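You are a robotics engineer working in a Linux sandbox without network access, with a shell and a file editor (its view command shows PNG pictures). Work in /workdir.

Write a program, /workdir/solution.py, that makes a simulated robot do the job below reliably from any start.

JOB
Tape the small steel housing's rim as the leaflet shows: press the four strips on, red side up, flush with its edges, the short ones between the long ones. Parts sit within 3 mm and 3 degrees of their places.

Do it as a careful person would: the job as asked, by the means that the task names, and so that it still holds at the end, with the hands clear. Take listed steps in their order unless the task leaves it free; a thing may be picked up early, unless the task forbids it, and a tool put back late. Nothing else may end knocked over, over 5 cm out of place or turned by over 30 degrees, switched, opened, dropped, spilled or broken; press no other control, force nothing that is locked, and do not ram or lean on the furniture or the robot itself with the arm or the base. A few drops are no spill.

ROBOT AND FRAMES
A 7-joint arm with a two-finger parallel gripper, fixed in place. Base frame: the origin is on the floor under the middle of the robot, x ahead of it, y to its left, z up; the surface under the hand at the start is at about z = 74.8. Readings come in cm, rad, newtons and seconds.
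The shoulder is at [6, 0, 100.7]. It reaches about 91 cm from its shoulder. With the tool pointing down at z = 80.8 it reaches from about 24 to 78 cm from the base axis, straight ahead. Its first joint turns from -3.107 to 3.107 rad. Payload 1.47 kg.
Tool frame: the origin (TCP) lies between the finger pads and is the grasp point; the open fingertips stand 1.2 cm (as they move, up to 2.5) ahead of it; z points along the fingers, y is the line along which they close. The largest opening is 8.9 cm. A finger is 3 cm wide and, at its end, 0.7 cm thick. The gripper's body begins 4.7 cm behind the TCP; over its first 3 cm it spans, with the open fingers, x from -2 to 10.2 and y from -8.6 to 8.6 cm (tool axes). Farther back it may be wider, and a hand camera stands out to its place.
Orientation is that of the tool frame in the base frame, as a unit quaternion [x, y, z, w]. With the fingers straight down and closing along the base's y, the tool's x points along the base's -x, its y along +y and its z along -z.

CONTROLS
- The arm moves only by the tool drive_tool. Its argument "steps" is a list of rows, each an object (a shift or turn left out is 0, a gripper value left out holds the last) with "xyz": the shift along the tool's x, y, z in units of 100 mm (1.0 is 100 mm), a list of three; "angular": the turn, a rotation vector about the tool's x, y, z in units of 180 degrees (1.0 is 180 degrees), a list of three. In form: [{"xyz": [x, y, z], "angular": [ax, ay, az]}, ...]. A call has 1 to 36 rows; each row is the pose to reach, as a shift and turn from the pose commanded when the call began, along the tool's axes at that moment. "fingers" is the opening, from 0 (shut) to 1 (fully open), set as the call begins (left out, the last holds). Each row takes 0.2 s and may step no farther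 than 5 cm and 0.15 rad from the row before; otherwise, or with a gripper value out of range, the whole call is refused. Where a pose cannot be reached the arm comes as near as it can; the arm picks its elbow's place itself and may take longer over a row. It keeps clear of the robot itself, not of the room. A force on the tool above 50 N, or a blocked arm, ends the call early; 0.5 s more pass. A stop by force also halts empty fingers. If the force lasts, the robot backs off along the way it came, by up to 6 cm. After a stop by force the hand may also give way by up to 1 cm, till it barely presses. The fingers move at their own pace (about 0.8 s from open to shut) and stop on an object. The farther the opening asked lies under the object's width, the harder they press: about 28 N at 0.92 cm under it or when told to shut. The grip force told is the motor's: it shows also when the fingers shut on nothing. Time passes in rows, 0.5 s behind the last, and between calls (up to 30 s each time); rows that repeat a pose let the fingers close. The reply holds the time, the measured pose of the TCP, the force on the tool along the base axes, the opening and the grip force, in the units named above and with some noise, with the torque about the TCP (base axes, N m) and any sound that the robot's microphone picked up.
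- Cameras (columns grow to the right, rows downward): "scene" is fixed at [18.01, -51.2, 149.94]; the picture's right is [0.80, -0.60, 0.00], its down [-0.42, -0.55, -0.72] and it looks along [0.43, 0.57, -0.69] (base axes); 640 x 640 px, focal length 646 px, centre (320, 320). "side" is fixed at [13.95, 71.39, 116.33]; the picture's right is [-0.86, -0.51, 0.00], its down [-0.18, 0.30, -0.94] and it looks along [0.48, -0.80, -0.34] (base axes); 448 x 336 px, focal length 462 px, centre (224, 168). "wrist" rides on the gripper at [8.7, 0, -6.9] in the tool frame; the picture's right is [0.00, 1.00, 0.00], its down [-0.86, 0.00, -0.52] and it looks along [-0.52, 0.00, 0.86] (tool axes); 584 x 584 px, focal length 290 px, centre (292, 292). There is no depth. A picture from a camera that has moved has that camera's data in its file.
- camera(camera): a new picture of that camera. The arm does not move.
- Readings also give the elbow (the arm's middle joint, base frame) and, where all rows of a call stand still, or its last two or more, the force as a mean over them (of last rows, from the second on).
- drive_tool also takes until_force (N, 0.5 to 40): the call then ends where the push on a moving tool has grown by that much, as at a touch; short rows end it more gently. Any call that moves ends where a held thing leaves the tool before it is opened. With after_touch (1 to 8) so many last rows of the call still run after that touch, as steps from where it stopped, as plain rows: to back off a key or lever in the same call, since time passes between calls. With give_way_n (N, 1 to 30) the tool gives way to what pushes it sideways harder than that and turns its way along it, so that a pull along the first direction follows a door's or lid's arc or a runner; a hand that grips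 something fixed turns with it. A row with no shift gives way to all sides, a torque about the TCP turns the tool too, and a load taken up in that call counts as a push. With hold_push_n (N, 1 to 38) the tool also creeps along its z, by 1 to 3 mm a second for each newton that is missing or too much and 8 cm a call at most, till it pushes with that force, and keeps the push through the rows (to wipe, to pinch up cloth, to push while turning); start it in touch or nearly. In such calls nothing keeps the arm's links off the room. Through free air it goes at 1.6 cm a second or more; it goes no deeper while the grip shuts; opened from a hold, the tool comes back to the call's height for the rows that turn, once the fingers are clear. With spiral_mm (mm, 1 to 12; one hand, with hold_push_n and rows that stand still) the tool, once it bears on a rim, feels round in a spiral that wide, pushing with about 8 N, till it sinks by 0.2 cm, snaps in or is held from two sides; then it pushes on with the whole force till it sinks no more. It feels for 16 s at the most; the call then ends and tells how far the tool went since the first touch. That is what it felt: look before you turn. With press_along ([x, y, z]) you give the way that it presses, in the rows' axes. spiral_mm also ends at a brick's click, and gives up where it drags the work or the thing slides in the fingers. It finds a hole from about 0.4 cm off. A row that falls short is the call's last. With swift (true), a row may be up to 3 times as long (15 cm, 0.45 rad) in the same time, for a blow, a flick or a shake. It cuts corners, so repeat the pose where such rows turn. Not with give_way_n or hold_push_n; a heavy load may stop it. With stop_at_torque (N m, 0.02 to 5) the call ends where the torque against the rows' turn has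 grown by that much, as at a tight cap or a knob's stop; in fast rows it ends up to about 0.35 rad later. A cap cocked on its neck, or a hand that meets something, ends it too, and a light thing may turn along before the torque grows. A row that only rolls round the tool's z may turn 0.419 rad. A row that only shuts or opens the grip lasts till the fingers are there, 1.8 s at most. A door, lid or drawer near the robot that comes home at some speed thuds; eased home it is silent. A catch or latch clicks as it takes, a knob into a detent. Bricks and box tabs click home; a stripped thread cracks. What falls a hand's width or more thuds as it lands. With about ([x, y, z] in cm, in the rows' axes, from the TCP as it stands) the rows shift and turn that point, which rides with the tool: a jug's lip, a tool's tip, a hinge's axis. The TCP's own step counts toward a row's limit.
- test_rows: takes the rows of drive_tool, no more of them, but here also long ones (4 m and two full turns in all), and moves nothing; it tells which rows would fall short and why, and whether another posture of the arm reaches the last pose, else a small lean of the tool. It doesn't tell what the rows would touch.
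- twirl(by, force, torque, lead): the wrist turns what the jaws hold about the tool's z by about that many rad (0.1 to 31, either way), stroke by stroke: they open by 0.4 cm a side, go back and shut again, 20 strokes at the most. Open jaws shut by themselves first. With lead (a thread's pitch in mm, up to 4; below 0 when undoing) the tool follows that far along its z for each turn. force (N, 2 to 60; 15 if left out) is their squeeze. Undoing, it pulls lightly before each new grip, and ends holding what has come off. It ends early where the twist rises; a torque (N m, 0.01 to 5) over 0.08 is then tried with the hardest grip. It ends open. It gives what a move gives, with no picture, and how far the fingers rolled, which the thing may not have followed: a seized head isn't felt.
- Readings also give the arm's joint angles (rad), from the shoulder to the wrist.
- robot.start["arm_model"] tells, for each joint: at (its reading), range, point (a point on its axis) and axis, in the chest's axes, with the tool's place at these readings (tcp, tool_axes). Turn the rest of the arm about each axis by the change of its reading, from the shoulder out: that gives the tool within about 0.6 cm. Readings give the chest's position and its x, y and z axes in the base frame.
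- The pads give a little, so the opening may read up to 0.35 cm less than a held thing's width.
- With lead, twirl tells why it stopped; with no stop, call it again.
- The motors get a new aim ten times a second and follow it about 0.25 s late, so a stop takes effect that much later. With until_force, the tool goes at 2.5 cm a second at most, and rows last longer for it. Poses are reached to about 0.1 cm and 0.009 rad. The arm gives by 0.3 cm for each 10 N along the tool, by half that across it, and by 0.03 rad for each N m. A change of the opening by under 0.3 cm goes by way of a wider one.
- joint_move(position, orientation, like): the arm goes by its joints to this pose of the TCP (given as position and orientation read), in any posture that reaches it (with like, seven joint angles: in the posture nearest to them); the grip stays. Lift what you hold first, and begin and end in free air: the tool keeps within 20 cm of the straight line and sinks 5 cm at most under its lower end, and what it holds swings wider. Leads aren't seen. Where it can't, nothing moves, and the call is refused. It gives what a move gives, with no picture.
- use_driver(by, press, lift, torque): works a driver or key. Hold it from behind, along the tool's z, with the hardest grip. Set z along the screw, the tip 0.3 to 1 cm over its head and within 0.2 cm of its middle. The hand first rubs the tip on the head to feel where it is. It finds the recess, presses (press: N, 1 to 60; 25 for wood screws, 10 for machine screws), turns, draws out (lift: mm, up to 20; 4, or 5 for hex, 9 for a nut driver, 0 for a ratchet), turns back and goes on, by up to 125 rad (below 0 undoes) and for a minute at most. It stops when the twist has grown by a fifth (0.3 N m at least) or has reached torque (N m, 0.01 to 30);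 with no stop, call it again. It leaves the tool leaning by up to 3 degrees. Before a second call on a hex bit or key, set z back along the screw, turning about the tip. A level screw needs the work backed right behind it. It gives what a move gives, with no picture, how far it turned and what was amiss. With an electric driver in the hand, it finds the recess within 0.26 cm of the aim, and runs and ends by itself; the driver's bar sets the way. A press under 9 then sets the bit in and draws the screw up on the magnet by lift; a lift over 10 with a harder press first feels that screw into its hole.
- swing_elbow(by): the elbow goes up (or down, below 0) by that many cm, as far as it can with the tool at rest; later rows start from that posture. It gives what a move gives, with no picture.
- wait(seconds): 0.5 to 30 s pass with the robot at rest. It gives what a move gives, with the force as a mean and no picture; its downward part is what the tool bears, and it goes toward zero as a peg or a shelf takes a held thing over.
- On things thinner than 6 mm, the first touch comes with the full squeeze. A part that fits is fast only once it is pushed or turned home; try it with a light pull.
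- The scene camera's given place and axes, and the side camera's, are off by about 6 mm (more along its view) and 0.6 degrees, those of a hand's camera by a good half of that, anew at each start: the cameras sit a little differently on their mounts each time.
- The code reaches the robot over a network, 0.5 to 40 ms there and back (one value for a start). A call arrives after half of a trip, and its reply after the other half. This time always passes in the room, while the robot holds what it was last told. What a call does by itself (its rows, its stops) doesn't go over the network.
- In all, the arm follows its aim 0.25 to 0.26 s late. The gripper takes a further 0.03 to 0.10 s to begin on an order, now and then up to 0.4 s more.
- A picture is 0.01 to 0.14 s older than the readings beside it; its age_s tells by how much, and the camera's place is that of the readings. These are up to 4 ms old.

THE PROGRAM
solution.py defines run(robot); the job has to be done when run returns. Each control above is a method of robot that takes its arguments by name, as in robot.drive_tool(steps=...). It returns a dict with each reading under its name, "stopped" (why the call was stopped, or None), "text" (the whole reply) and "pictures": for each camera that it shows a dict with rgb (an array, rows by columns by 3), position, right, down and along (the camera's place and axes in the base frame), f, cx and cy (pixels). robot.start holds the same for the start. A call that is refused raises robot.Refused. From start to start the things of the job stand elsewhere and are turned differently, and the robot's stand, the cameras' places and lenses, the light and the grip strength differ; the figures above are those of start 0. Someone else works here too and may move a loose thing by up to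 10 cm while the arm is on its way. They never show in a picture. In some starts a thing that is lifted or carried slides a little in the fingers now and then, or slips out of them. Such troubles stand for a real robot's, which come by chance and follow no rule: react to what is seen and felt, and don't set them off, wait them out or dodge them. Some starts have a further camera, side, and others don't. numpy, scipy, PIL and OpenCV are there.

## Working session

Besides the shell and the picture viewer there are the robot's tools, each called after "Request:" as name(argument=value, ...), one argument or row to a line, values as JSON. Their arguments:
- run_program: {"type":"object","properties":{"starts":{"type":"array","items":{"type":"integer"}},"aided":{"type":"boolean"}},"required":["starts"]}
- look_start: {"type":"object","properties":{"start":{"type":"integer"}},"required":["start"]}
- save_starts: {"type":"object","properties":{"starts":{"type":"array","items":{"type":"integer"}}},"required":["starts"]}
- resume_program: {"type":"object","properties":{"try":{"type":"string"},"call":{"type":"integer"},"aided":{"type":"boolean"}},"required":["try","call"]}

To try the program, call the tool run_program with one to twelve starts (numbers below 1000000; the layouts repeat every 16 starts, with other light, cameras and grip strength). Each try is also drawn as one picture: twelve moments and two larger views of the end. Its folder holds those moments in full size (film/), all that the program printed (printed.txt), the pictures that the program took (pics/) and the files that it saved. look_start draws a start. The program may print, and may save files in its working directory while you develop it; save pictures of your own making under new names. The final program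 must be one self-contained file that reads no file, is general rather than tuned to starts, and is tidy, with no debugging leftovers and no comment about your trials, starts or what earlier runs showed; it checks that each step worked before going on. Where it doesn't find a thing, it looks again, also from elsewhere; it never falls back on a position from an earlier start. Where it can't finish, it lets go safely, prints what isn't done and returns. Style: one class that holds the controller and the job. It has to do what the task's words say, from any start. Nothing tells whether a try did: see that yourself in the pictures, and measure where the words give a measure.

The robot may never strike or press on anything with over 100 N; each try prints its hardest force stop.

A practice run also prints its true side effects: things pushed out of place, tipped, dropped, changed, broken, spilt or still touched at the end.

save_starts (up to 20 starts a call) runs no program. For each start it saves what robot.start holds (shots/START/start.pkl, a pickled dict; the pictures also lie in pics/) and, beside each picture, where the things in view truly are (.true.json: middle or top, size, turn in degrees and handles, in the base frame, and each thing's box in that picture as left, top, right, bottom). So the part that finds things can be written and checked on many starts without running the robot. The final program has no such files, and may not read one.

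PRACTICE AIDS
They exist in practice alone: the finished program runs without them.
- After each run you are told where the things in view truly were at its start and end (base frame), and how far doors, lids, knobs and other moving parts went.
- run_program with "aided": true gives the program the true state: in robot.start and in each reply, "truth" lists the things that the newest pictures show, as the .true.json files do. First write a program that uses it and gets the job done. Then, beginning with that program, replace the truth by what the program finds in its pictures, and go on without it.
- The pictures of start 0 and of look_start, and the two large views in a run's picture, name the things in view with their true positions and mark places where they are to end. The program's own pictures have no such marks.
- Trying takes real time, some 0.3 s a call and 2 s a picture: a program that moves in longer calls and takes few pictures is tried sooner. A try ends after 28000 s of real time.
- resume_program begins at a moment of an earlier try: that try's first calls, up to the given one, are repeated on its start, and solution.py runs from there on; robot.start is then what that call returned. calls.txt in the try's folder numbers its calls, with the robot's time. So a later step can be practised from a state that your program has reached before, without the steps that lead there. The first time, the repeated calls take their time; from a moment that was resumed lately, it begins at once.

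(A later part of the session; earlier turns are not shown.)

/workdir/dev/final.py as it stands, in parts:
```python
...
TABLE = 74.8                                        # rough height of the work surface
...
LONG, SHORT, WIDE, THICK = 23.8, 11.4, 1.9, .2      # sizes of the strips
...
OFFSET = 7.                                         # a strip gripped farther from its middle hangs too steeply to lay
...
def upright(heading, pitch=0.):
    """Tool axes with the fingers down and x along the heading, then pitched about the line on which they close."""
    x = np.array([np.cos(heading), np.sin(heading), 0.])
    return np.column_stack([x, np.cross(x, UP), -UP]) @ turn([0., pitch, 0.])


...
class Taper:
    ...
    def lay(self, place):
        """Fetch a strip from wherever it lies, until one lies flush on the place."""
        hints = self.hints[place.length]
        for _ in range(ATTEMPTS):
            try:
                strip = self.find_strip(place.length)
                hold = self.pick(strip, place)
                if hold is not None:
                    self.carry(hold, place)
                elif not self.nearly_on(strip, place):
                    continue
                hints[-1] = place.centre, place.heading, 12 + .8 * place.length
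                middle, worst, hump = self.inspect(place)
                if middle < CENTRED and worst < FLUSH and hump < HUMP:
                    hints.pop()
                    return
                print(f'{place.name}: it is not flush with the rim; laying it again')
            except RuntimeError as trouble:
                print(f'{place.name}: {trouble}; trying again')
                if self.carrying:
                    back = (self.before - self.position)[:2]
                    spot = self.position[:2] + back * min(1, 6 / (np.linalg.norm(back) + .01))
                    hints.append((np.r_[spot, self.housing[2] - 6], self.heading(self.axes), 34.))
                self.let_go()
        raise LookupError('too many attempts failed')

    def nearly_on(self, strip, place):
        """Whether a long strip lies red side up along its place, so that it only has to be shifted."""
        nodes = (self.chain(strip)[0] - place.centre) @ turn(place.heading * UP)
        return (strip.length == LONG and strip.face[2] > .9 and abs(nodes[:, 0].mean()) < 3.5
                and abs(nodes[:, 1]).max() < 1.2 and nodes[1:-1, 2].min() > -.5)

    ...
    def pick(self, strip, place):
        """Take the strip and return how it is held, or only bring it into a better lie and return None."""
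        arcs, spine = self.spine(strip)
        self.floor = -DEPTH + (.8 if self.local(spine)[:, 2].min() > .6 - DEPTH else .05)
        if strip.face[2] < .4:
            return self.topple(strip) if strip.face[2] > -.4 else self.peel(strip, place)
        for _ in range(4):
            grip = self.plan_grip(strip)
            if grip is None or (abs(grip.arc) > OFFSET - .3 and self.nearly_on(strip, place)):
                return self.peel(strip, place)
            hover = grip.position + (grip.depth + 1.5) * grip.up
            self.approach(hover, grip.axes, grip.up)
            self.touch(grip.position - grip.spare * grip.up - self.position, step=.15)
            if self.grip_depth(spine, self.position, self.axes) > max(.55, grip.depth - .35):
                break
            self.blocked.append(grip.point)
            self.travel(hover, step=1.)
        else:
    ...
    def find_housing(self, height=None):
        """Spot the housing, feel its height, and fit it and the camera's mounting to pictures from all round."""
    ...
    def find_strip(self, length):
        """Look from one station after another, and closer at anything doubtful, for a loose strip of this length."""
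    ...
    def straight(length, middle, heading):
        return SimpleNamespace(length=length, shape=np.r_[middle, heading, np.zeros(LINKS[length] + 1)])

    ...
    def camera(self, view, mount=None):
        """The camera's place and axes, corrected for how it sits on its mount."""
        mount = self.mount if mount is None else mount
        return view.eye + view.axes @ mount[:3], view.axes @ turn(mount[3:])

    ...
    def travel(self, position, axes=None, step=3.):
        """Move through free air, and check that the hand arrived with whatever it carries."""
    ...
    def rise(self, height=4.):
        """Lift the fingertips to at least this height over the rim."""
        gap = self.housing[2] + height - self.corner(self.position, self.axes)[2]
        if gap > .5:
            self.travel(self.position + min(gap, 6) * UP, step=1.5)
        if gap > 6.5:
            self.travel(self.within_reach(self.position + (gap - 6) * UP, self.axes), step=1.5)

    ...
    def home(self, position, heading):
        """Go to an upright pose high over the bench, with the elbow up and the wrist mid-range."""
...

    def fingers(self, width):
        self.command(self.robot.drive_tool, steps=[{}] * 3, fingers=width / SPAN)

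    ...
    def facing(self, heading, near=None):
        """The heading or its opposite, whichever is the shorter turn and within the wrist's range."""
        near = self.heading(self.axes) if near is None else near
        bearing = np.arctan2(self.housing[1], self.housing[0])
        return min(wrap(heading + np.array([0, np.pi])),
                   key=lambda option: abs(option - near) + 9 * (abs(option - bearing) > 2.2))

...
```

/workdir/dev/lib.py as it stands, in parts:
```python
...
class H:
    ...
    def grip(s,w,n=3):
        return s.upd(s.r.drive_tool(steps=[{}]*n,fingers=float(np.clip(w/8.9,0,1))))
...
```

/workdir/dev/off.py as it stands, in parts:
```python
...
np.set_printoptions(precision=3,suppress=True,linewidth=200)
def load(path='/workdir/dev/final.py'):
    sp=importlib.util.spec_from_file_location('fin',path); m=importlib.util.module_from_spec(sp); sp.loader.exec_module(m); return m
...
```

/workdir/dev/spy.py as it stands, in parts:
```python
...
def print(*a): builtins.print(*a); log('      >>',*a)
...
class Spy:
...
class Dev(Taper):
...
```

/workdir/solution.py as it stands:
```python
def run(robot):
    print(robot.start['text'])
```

```bash
cd /workdir && python3 - <<'E'
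s=open('dev/final.py').read()
def rep(a,b):
    global s
    assert s.count(a)==1,a
    s=s.replace(a,b)
rep("""            try:
                strip = self.find_strip(place.length)
""","""            try:
                self.unwind()
                strip = self.find_strip(place.length)
""")
rep("""            if grip is None or (abs(grip.arc) > OFFSET - .3 and self.nearly_on(strip, place)):
""","""            if grip is None or self.nearly_on(strip, place):
""")
rep("""    def fingers(self, width):
""","""    def unwind(self):
        \"\"\"Bring the elbow back up over the arm once it has wandered off to one side.\"\"\"
        if abs(self.reply['joint angles'][2]) > 1:
            position, heading = np.r_[.8 * self.housing[:2], TABLE + 35], self.facing(self.heading(self.axes))
            self.rise()
            self.travel(position, upright(heading))
            self.home(position, heading)

    def fingers(self, width):
""")
open('dev/final.py','w').write(s)
E
cp dev/final.py dev/final_v7.py
grep -n camera runs/098_start190/calls.txt | sed -n 10,28p | tr '\n' ';'; echo; grep -n -E "INSPECT" runs/081_start100/log.txt | cut -c1-90
cat dev/final.py dev/spy.py > solution.py; cat >> solution.py <<'E'
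def run(robot):
    r=Spy(robot); a=robot.camera(camera='scene'); b=robot.camera(camera='wrist')
    r.start=dict(robot.wait(seconds=.5),pictures=dict(scene=a['pictures']['scene'],wrist=b['pictures']['wrist']))
    h=Dev(r); h.housing=np.array([57.4,-9.7,82.2,-np.pi/2])
    print(h.reply['joint angles'],h.reply['elbow'],h.position)
    h.unwind()
    print(h.reply['text'])
E
```

```text
29:29 44.5 s camera;31:31 46.6 s camera;33:33 48.6 s camera;47:47 75.9 s camera;49:49 77.7 s camera;51:51 79.6 s camera;71:71 136.9 s camera;73:73 138.4 s camera;75:75 140.8 s camera;100:100 194.4 s camera;102:102 196.2 s camera;104:104 197.9 s camera;106:106 199.0 s camera;108:108 200.5 s camera;110:110 202.1 s camera;127:127 243.7 s camera;129:129 245.2 s camera;131:131 247.0 s camera;133:133 248.2 s camera;
15:[74 137s] INSPECT near long strip [0.27 2.27] H [57.28  0.29] -89.95 seen [-0.02 -0.27]
22:[99 186s] INSPECT near long strip [0.18 0.99] H [57.37  0.31] -89.83 seen [-0.1  -0.13]
23:[143 239s] INSPECT near long strip [0.1  0.03] H [57.34  0.28] -89.81 seen [-0.08 -0.03
36:[196 331s] INSPECT far long strip [0.32 1.26] H [57.19  0.26] -89.85 seen [0.09 0.3 ] y
43:[221 381s] INSPECT far long strip [0.23 1.2 ] H [57.37  0.29] -89.93 seen [-0.22 -0.02]
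44:[265 434s] INSPECT far long strip [0.24 0.13] H [57.38  0.29] -89.94 seen [-0.22  0.04]
50:[296 478s] INSPECT left short strip [0.08 0.16] H [57.43  0.3 ] -89.91 seen [-0.08  0. 
51:[330 516s] INSPECT left short strip [0.1  0.02] H [57.41  0.28] -90.07 seen [-0.09  0.0
57:[364 561s] INSPECT right short strip [ 0.08 -0.07] H [57.43  0.28] -89.91 seen [-0.04 -
58:[398 600s] INSPECT right short strip [0.08 0.04] H [57.44  0.26] -89.95 seen [-0.04  0.
```

Request:
resume_program(
  try="098_start199",
  call=501,
)

```text
start 199: the program ran to its end; ended at 859 s after 5 calls; force stops 1, the hardest at 50 N; side effects: none; picture: runs/110_start199/film.png
truly, at the start (base frame, cm): long foam tape strip middle [58.9, 20.1, 77.7], turned -90.0 degrees; long foam tape strip middle [64.9, 18.5, 77.7], turned -90.0 degrees; short foam tape strip middle [58.8, -32.5, 78.1], turned -91.0 degrees; short foam tape strip middle [64.8, -32.9, 78.1], turned -89.0 degrees; small steel housing middle [57.3, -9.7, 78.7], turned -90.0 degrees
truly, at the end (base frame, cm): long foam tape strip middle [50.4, -9.7, 82.3], turned -90.0 degrees; long foam tape strip middle [64.4, -9.6, 82.3], turned -90.0 degrees; short foam tape strip middle [57.4, 1.4, 82.3], turned -180.0 degrees; short foam tape strip middle [64.8, -32.9, 78.1], turned -89.0 degrees; small steel housing middle [57.4, -9.7, 78.7], turned -90.0 degrees
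[-3.06, -1.312, 1.618, 1.011, 1.358, 1.642, 0.609] [34.74, -2.76, 108.04] [ 66.43 -31.9   88.72]
time_s: 859.0
position: [45.92, -7.77, 109.77]
orientation: [0.718, -0.697, -0.001, 0.0]
force: [0.9, 0.1, 0.0]
moment: [-0.04, -0.01, -0.01]
width: 2.99
gripper_force: 0.0
joint angles: [-0.182, -0.236, -0.009, 1.913, -0.002, 1.466, 1.351]
elbow: [4.52, 0.23, 130.34]
chest position: [0.01, -0.0, 100.69]
chest axes: [[1.0, 0.0, 0.0], [0.0, 1.0, 0.0], [0.0, 0.0, 1.0]]
stops so far: 1, the hardest at 50 N
```

```bash
cd /workdir && cat dev/final.py dev/spy.py > solution.py; cat >> solution.py <<'E'
def run(robot):
    r=Spy(robot); a=robot.camera(camera='scene'); b=robot.camera(camera='wrist')
    r.start=dict(robot.wait(seconds=.5),pictures=dict(scene=a['pictures']['scene'],wrist=b['pictures']['wrist']))
    h=Dev(r); h.find_housing(82.2)
    p=h.places[0]; h.hints[LONG].append((p.centre,p.heading,31.)); h.racked[LONG]=[h.straight(LONG,np.zeros(3),0.)]
    h.lay(p)
E
```

```text
(no output)
```

Request:
resume_program(
  try="098_start190",
  call=104,
  aided=true,
)

```text
start 190: the program ran to its end; ended at 326 s after 79 calls; force stops 0; side effects: none; picture: runs/111_start190/film.png
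truly, at the start (base frame, cm): long foam tape strip middle [63.9, 30.1, 77.7], turned -90.0 degrees; long foam tape strip middle [69.9, 28.5, 77.7], turned -90.0 degrees; short foam tape strip middle [63.8, -22.5, 78.1], turned -91.0 degrees; short foam tape strip middle [69.8, -22.9, 78.1], turned -89.0 degrees
truly, at the end (base frame, cm): long foam tape strip middle [55.3, 0.5, 82.3], turned -89.0 degrees; long foam tape strip middle [69.9, 28.5, 77.7], turned -90.0 degrees; short foam tape strip middle [63.8, -22.5, 78.1], turned -91.0 degrees; short foam tape strip middle [69.8, -22.9, 78.1], turned -89.0 degrees; small steel housing middle [62.2, 0.4, 78.7], turned -90.0 degrees; taping leaflet middle [84.8, -6.9, 87.3], turned -89.0 degrees
near long strip: the strip does not come off; trying again
```

Request:
resume_program(
  try="081_start100",
  call=74,
  aided=true,
)

```text
refused: try: one of 100_start199, 101_start199, 102_start199, 103_start199, 104_start199, 105_start199, 106_start199, 107_start199, 108_start199, 109_start199, 110_start199, 111_start190
```

```bash
cd /workdir && cut -c1-220 runs/111_*/log.txt; echo; cut -c1-220 runs/112_*/log.txt
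```

```text
[19 227s] housing [62.29  0.36 82.2 ] -90.03 [-0.04 -0.17 -0.17]
[25 233s] find at [-0. -7.  0.] [(23.8, 0.98, 0.95)]
[25 233s] strip [ 0.13 -6.9   1.4 ] [ 90.   1.  -1.   3.  18.  -0. -21.   2.  -3.]
[25 233s]   peel SHIFT
[25 233s]   plan nip [ 8.46 -6.91  0.18] sign 1 lean 0.26  
[30 243s]   nip True 1.94 [ 9.32 -7.07 -0.13] [-0.4, 0.8, 1.5]
      >> near long strip: the strip does not come off; trying again
[32 247s] DROP at [10.15 -7.09  2.74] holding True
[33 247s]      long  [ 0.16 -6.99  0.7 ] -90.0 0 [82.2, 83.6]
[33 247s]      short [22.86  1.52 -4.1 ] -91.0 0 [77.9, 78.2]
[44 259s] find at [10.12 -7.09 -6.  ] [(11.4, 1.0, 0.76), (23.8, 1.0, 0.66), (11.4, 1.0, 0.72)]
[50 264s] find at [ 0.24 -6.91 -0.05] [(23.8, 1.0, 1.0)]
[50 264s] strip [ 0.19 -6.89  1.21] [ 90.   1.   1.  -1.  17.   1. -21.   0.   1.]
[50 264s]   peel SHIFT
[50 264s]   plan nip [-8.09 -6.86  0.05] sign -1 lean 0.26  
[54 274s]   nip True 1.86 [-9.07 -6.97  0.11] [0.4, -0.1, 0.0]
[64 315s]   settled 4 [-0.03  0.06  0.01] [ 0.24  0.22 -0.03]
[65 315s]   hand low rel [  0.14 -10.26  -0.37] -89.0 0 [-0.57 -0.17] 1.84 12.5
[69 319s]   peeled [-0.14 -6.99  0.1 ] -89.0 [82.2, 82.5]
[76 326s] INSPECT near long strip [0.11 0.17 0.06] H [62.22  0.39] -89.92 seen [0.03 0.1 ] yaw 0.5 top 0.24 m 1.0 true (array([0.1 , 0.11]), -89.0, [82.2, 82.5], [62.2, 0.4])
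cut: 'runs/112_*/log.txt': No such file or directory
```

```bash
cd /workdir && cp dev/final.py solution.py && diff dev/final_v6.py solution.py; python3 -m pyflakes solution.py 2>&1 | head; awk 'length>120' solution.py | wc -l
```

```text
129a130
>                 self.unwind()
222c223
<             if grip is None or (abs(grip.arc) > OFFSET - .3 and self.nearly_on(strip, place)):
---
>             if grip is None or self.nearly_on(strip, place):
1164a1166,1173
> 
>     def unwind(self):
>         """Bring the elbow back up over the arm once it has wandered off to one side."""
>         if abs(self.reply['joint angles'][2]) > 1:
>             position, heading = np.r_[.8 * self.housing[:2], TABLE + 35], self.facing(self.heading(self.axes))
>             self.rise()
>             self.travel(position, upright(heading))
>             self.home(position, heading)
python3.13: No module named pyflakes
0
```

Request:
run_program(
  starts=[202,203,204,205,206,207,208,209,210,211,212,213],
  aided=false,
)

```text
start 202: the program ran to its end; ended at 415 s after 315 calls; force stops 0; side effects: none; picture: runs/112_start202/film.png
truly, at the start (base frame, cm): long foam tape strip middle [63.9, 30.1, 77.7], turned -90.0 degrees; long foam tape strip middle [69.9, 28.5, 77.7], turned -90.0 degrees; short foam tape strip middle [63.8, -22.5, 78.1], turned -91.0 degrees; short foam tape strip middle [69.8, -22.9, 78.1], turned -89.0 degrees
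truly, at the end (base frame, cm): long foam tape strip middle [55.3, 0.2, 82.3], turned -90.0 degrees; long foam tape strip middle [69.4, 0.4, 82.3], turned -90.0 degrees; short foam tape strip middle [62.4, 11.3, 82.3], turned 180.0 degrees; short foam tape strip middle [62.3, -10.7, 82.3], turned 1.0 degrees; small steel housing middle [62.4, 0.3, 78.7], turned -90.0 degrees; taping leaflet middle [89.2, 2.5, 87.3], turned -103.0 degrees
all four strips are on

start 203: the program ran to its end; ended at 413 s after 304 calls; force stops 0; side effects: none; picture: runs/112_start203/film.png
truly, at the start (base frame, cm): long foam tape strip middle [58.9, 30.1, 77.7], turned -90.0 degrees; long foam tape strip middle [64.9, 28.5, 77.7], turned -90.0 degrees; short foam tape strip middle [58.8, -22.5, 78.1], turned -91.0 degrees; short foam tape strip middle [64.8, -22.9, 78.1], turned -88.0 degrees; small steel housing middle [57.3, 0.3, 78.7], turned -90.0 degrees
truly, at the end (base frame, cm): long foam tape strip middle [64.4, 0.3, 82.3], turned -90.0 degrees; long foam tape strip middle [50.4, 0.3, 82.3], turned -89.0 degrees; short foam tape strip middle [57.3, 11.3, 82.3], turned 180.0 degrees; short foam tape strip middle [57.4, -10.6, 82.3], turned 0.0 degrees; small steel housing middle [57.4, 0.3, 78.7], turned -90.0 degrees; taping leaflet middle [84.3, -0.8, 87.3], turned -97.0 degrees
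all four strips are on

start 204: the program ran to its end; ended at 419 s after 322 calls; force stops 0; side effects: none; picture: runs/112_start204/film.png
truly, at the start (base frame, cm): long foam tape strip middle [58.9, 20.1, 77.7], turned -90.0 degrees; long foam tape strip middle [64.9, 18.5, 77.7], turned -90.0 degrees; short foam tape strip middle [58.8, -32.5, 78.1], turned -91.0 degrees; short foam tape strip middle [64.8, -32.9, 78.1], turned -88.0 degrees; small steel housing middle [57.3, -9.7, 78.7], turned -90.0 degrees
truly, at the end (base frame, cm): long foam tape strip middle [50.4, -9.5, 82.3], turned -90.0 degrees; long foam tape strip middle [64.4, -9.6, 82.3], turned -90.0 degrees; short foam tape strip middle [57.4, 1.5, 82.3], turned 179.0 degrees; short foam tape strip middle [57.5, -20.6, 82.3], turned 1.0 degrees; small steel housing middle [57.4, -9.6, 78.7], turned -90.0 degrees; taping leaflet middle [87.0, -19.1, 87.3], turned -90.0 degrees
all four strips are on

start 205: the program ran to its end; ended at 412 s after 315 calls; force stops 0; side effects: none; picture: runs/112_start205/film.png
truly, at the start (base frame, cm): long foam tape strip middle [58.9, 30.1, 77.7], turned -90.0 degrees; long foam tape strip middle [64.9, 28.5, 77.7], turned -90.0 degrees; short foam tape strip middle [58.8, -22.5, 78.1], turned -91.0 degrees; short foam tape strip middle [64.8, -22.9, 78.1], turned -88.0 degrees; small steel housing middle [57.3, 0.3, 78.7], turned -90.0 degrees
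truly, at the end (base frame, cm): long foam tape strip middle [50.4, 0.4, 82.3], turned -90.0 degrees; long foam tape strip middle [64.3, 0.5, 82.3], turned -90.0 degrees; short foam tape strip middle [57.4, 11.4, 82.3], turned -180.0 degrees; short foam tape strip middle [57.6, -10.5, 82.3], turned 0.0 degrees; small steel housing middle [57.4, 0.4, 78.7], turned -90.0 degrees; taping leaflet middle [85.5, 7.8, 87.3], turned -99.0 degrees
all four strips are on

start 206: the program ran to its end; ended at 600 s after 389 calls; force stops 0; side effects: none; picture: runs/112_start206/film.png
truly, at the start (base frame, cm): long foam tape strip middle [63.9, 30.1, 77.7], turned -90.0 degrees; long foam tape strip middle [69.9, 28.5, 77.7], turned -90.0 degrees; short foam tape strip middle [63.8, -22.5, 78.1], turned -91.0 degrees; short foam tape strip middle [69.8, -22.9, 78.1], turned -88.0 degrees
truly, at the end (base frame, cm): long foam tape strip middle [55.5, 0.4, 82.3], turned -90.0 degrees; long foam tape strip middle [69.4, 0.3, 82.3], turned -90.0 degrees; short foam tape strip middle [62.4, 11.2, 82.3], turned 179.0 degrees; short foam tape strip middle [62.3, -10.7, 82.3], turned 0.0 degrees; small steel housing middle [62.4, 0.3, 78.7], turned -90.0 degrees; taping leaflet middle [84.8, -6.9, 87.3], turned -89.0 degrees
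near long strip: the strip slipped out of the fingers; trying again
near long strip: the strip slipped out of the fingers; trying again
near long strip: it is not flush with the rim; laying it again
all four strips are on

start 207: the program ran to its end; ended at 482 s after 352 calls; force stops 0; side effects: none; picture: runs/112_start207/film.png
truly, at the start (base frame, cm): long foam tape strip middle [58.9, 30.1, 77.7], turned -90.0 degrees; long foam tape strip middle [64.9, 28.5, 77.7], turned -90.0 degrees; short foam tape strip middle [58.8, -22.5, 78.1], turned -91.0 degrees; short foam tape strip middle [64.8, -22.9, 78.1], turned -88.0 degrees; small steel housing middle [57.3, 0.3, 78.7], turned -90.0 degrees
truly, at the end (base frame, cm): long foam tape strip middle [50.4, 0.4, 82.3], turned -90.0 degrees; long foam tape strip middle [64.4, 0.4, 82.3], turned -90.0 degrees; short foam tape strip middle [57.3, 11.3, 82.3], turned 180.0 degrees; short foam tape strip middle [57.4, -10.6, 82.3], turned 1.0 degrees; small steel housing middle [57.4, 0.4, 78.7], turned -90.0 degrees; taping leaflet middle [89.6, -9.4, 87.3], turned -91.0 degrees
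far long strip: it is not flush with the rim; laying it again
all four strips are on

start 208: the program ran to its end; ended at 621 s after 414 calls; force stops 0; side effects: none; picture: runs/112_start208/film.png
truly, at the start (base frame, cm): long foam tape strip middle [58.9, 25.1, 77.7], turned -90.0 degrees; long foam tape strip middle [64.9, 23.5, 77.7], turned -90.0 degrees; short foam tape strip middle [58.8, -27.5, 78.1], turned -91.0 degrees; short foam tape strip middle [64.8, -27.9, 78.1], turned -88.0 degrees
truly, at the end (base frame, cm): long foam tape strip middle [50.4, -4.9, 82.3], turned -90.0 degrees; long foam tape strip middle [64.4, -4.6, 82.3], turned -90.0 degrees; short foam tape strip middle [57.4, 6.2, 82.3], turned 180.0 degrees; short foam tape strip middle [57.3, -15.9, 82.3], turned 1.0 degrees; small steel housing middle [57.4, -4.8, 78.7], turned -90.0 degrees; taping leaflet middle [88.0, -10.5, 87.3], turned -93.0 degrees
near long strip: the strip slipped out of the fingers; trying again
near long strip: the strip slipped out of the fingers; trying again
near long strip: it is not flush with the rim; laying it again
far long strip: it is not flush with the rim; laying it again
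all four strips are on

start 209: the program ran to its end; ended at 658 s after 417 calls; force stops 0; side effects: none; picture: runs/112_start209/film.png
truly, at the start (base frame, cm): long foam tape strip middle [63.9, 20.1, 77.7], turned -90.0 degrees; long foam tape strip middle [69.9, 18.5, 77.7], turned -90.0 degrees; short foam tape strip middle [63.8, -32.5, 78.1], turned -91.0 degrees; short foam tape strip middle [69.8, -32.9, 78.1], turned -88.0 degrees
truly, at the end (base frame, cm): long foam tape strip middle [55.4, -9.6, 82.3], turned -90.0 degrees; long foam tape strip middle [69.5, -9.8, 82.3], turned -90.0 degrees; short foam tape strip middle [62.4, 1.3, 82.3], turned -180.0 degrees; short foam tape strip middle [62.5, -20.8, 82.3], turned 0.0 degrees; small steel housing middle [62.4, -9.8, 78.7], turned -90.0 degrees; taping leaflet middle [89.9, -4.7, 87.3], turned -97.0 degrees
far long strip: it is not flush with the rim; laying it again
far long strip: it is not flush with the rim; laying it again
far long strip: it is not flush with the rim; laying it again
far long strip: it is not flush with the rim; laying it again
all four strips are on

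start 210: the program ran to its end; ended at 564 s after 378 calls; force stops 0; side effects: none; picture: runs/112_start210/film.png
truly, at the start (base frame, cm): long foam tape strip middle [63.9, 20.1, 77.7], turned -90.0 degrees; long foam tape strip middle [69.9, 18.5, 77.7], turned -90.0 degrees; short foam tape strip middle [63.8, -32.5, 78.1], turned -91.0 degrees; short foam tape strip middle [69.8, -32.9, 78.1], turned -89.0 degrees
truly, at the end (base frame, cm): long foam tape strip middle [55.3, -9.8, 82.3], turned -90.0 degrees; long foam tape strip middle [69.4, -9.8, 82.3], turned -91.0 degrees; short foam tape strip middle [62.3, 1.2, 82.3], turned 180.0 degrees; short foam tape strip middle [62.2, -20.7, 82.3], turned 0.0 degrees; small steel housing middle [62.4, -9.7, 78.7], turned -90.0 degrees; taping leaflet middle [89.7, -11.2, 87.3], turned -87.0 degrees
near long strip: the strip slipped out of the fingers; trying again
all four strips are on

start 211: the program ran to its end; ended at 564 s after 395 calls; force stops 0; side effects: none; picture: runs/112_start211/film.png
truly, at the start (base frame, cm): long foam tape strip middle [63.9, 20.1, 77.7], turned -90.0 degrees; long foam tape strip middle [69.9, 18.5, 77.7], turned -90.0 degrees; short foam tape strip middle [63.8, -32.5, 78.1], turned -91.0 degrees; short foam tape strip middle [69.8, -32.9, 78.1], turned -89.0 degrees; small steel housing middle [62.3, -9.7, 78.7], turned -90.0 degrees
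truly, at the end (base frame, cm): long foam tape strip middle [55.4, -9.8, 82.3], turned -91.0 degrees; long foam tape strip middle [69.4, -9.6, 82.3], turned -90.0 degrees; short foam tape strip middle [62.3, 1.3, 82.3], turned 180.0 degrees; short foam tape strip middle [62.5, -20.7, 82.3], turned 0.0 degrees; small steel housing middle [62.4, -9.7, 78.7], turned -90.0 degrees; taping leaflet middle [87.4, 0.0, 87.3], turned -86.0 degrees
near long strip: it is not flush with the rim; laying it again
near long strip: the strip slipped out of the fingers; trying again
near long strip: the strip slipped out of the fingers; trying again
all four strips are on

start 212: the program ran to its end; ended at 405 s after 309 calls; force stops 0; side effects: none; picture: runs/112_start212/film.png
truly, at the start (base frame, cm): long foam tape strip middle [58.9, 30.1, 77.7], turned -90.0 degrees; long foam tape strip middle [64.9, 28.5, 77.7], turned -90.0 degrees; short foam tape strip middle [58.8, -22.5, 78.1], turned -91.0 degrees; short foam tape strip middle [64.8, -22.9, 78.1], turned -89.0 degrees; small steel housing middle [57.3, 0.3, 78.7], turned -90.0 degrees
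truly, at the end (base frame, cm): long foam tape strip middle [50.4, 0.3, 82.3], turned -90.0 degrees; long foam tape strip middle [64.4, 0.2, 82.3], turned -90.0 degrees; short foam tape strip middle [57.5, 11.3, 82.3], turned 180.0 degrees; short foam tape strip middle [57.5, -10.8, 82.3], turned 0.0 degrees; small steel housing middle [57.4, 0.3, 78.7], turned -90.0 degrees; taping leaflet middle [83.4, 0.2, 87.3], turned -90.0 degrees
all four strips are on

start 213: the program ran to its end; ended at 586 s after 413 calls; force stops 0; side effects: none; picture: runs/112_start213/film.png
truly, at the start (base frame, cm): long foam tape strip middle [63.9, 20.1, 77.7], turned -90.0 degrees; long foam tape strip middle [69.9, 18.5, 77.7], turned -90.0 degrees; short foam tape strip middle [63.8, -32.5, 78.1], turned -91.0 degrees; short foam tape strip middle [69.8, -32.9, 78.1], turned -89.0 degrees
truly, at the end (base frame, cm): long foam tape strip middle [55.4, -9.6, 82.3], turned -90.0 degrees; long foam tape strip middle [69.5, -9.8, 82.3], turned -90.0 degrees; short foam tape strip middle [62.5, 1.4, 82.3], turned -178.0 degrees; short foam tape strip middle [62.3, -20.6, 82.3], turned 0.0 degrees; small steel housing middle [62.4, -9.7, 78.7], turned -90.0 degrees; taping leaflet middle [87.3, -18.9, 87.3], turned -82.0 degrees
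left short strip: the strip slipped out of the fingers; trying again
left short strip: the strip slipped out of the fingers; trying again
left short strip: it is not flush with the rim; laying it again
left short strip: the strip slipped out of the fingers; trying again
all four strips are on
```

```bash
cd /workdir && cat > dev/chk.py <<'E'
import sys,numpy as np
for l in sys.stdin:
    v=l.split()
    if not v: continue
    n=v[0]; v=np.array(v[1:],float); S=v[:12].reshape(4,3); H=v[12:]
    P=np.array([(-7,0),(7,0),(0,11),(0,-11)])+H
    d=np.linalg.norm(S[:,None,:2]-P,axis=2); assert sorted(d.argmin(1))==[0,1,2,3]
    print(n,'mm off',(10*d.min(1)).round(1),'deg',abs((S[:,2]+45)%90-45))
E
python3 dev/chk.py <<'E'
202 55.3 0.2 -90 69.4 0.4 -90 62.4 11.3 180 62.3 -10.7 1 62.4 0.3
203 64.4 0.3 -90 50.4 0.3 -89 57.3 11.3 180 57.4 -10.6 0 57.4 0.3
204 50.4 -9.5 -90 64.4 -9.6 -90 57.4 1.5 179 57.5 -20.6 1 57.4 -9.6
205 50.4 0.4 -90 64.3 0.5 -90 57.4 11.4 -180 57.6 -10.5 0 57.4 0.4
206 55.5 0.4 -90 69.4 0.3 -90 62.4 11.2 179 62.3 -10.7 0 62.4 0.3
207 50.4 0.4 -90 64.4 0.4 -90 57.3 11.3 180 57.4 -10.6 1 57.4 0.4
208 50.4 -4.9 -90 64.4 -4.6 -90 57.4 6.2 180 57.3 -15.9 1 57.4 -4.8
209 55.4 -9.6 -90 69.5 -9.8 -90 62.4 1.3 -180 62.5 -20.8 0 62.4 -9.8
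210 55.3 -9.8 -90 69.4 -9.8 -91 62.3 1.2 180 62.2 -20.7 0 62.4 -9.7
211 55.4 -9.8 -91 69.4 -9.6 -90 62.3 1.3 180 62.5 -20.7 0 62.4 -9.7
212 50.4 0.3 -90 64.4 0.2 -90 57.5 11.3 180 57.5 -10.8 0 57.4 0.3
213 55.4 -9.6 -90 69.5 -9.8 -90 62.5 1.4 -178 62.3 -20.6 0 62.4 -9.7
E
cat runs/112_*/printed.txt | cut -d: -f2 | sort | uniq -c
cat > dev/ends.py <<'E'
from PIL import Image, ImageDraw
import glob,sys
fs=sorted(glob.glob(f'/workdir/runs/{sys.argv[1]}_*/film.png'))
W=400
for tag,box in (('a',(120,600,520,1000)),('b',(760,600,1160,1000))):
    im=Image.new('RGB',(W*4,W*3))
    for i,f in enumerate(fs):
        c=Image.open(f).convert('RGB').crop(box)
        ImageDraw.Draw(c).text((4,4),f.split('/')[-2],fill=(255,255,0))
        im.paste(c,((i%4)*W,(i//4)*W))
    im.save(f'/workdir/dev/ends_{tag}.png')
E
python3 dev/ends.py 112
```

```text
202 mm off [1.4 1.  0.  1. ] deg [0. 0. 0. 1.]
203 mm off [0. 0. 1. 1.] deg [0. 1. 0. 0.]
204 mm off [1. 0. 1. 1.] deg [0. 0. 1. 1.]
205 mm off [0.  1.4 0.  2.2] deg [0. 0. 0. 0.]
206 mm off [1.4 0.  1.  1. ] deg [0. 0. 1. 0.]
207 mm off [0.  0.  1.4 0. ] deg [0. 0. 0. 1.]
208 mm off [1.  2.  0.  1.4] deg [0. 0. 0. 1.]
209 mm off [2. 1. 1. 1.] deg [0. 0. 0. 0.]
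210 mm off [1.4 1.  1.4 2. ] deg [0. 1. 0. 0.]
211 mm off [1. 1. 1. 1.] deg [1. 0. 0. 0.]
212 mm off [0.  1.  1.  1.4] deg [0. 0. 0. 0.]
213 mm off [1.  1.4 1.4 1.4] deg [0. 0. 2. 0.]
     10  it is not flush with the rim; laying it again
     10  the strip slipped out of the fingers; trying again
     12 all four strips are on
```

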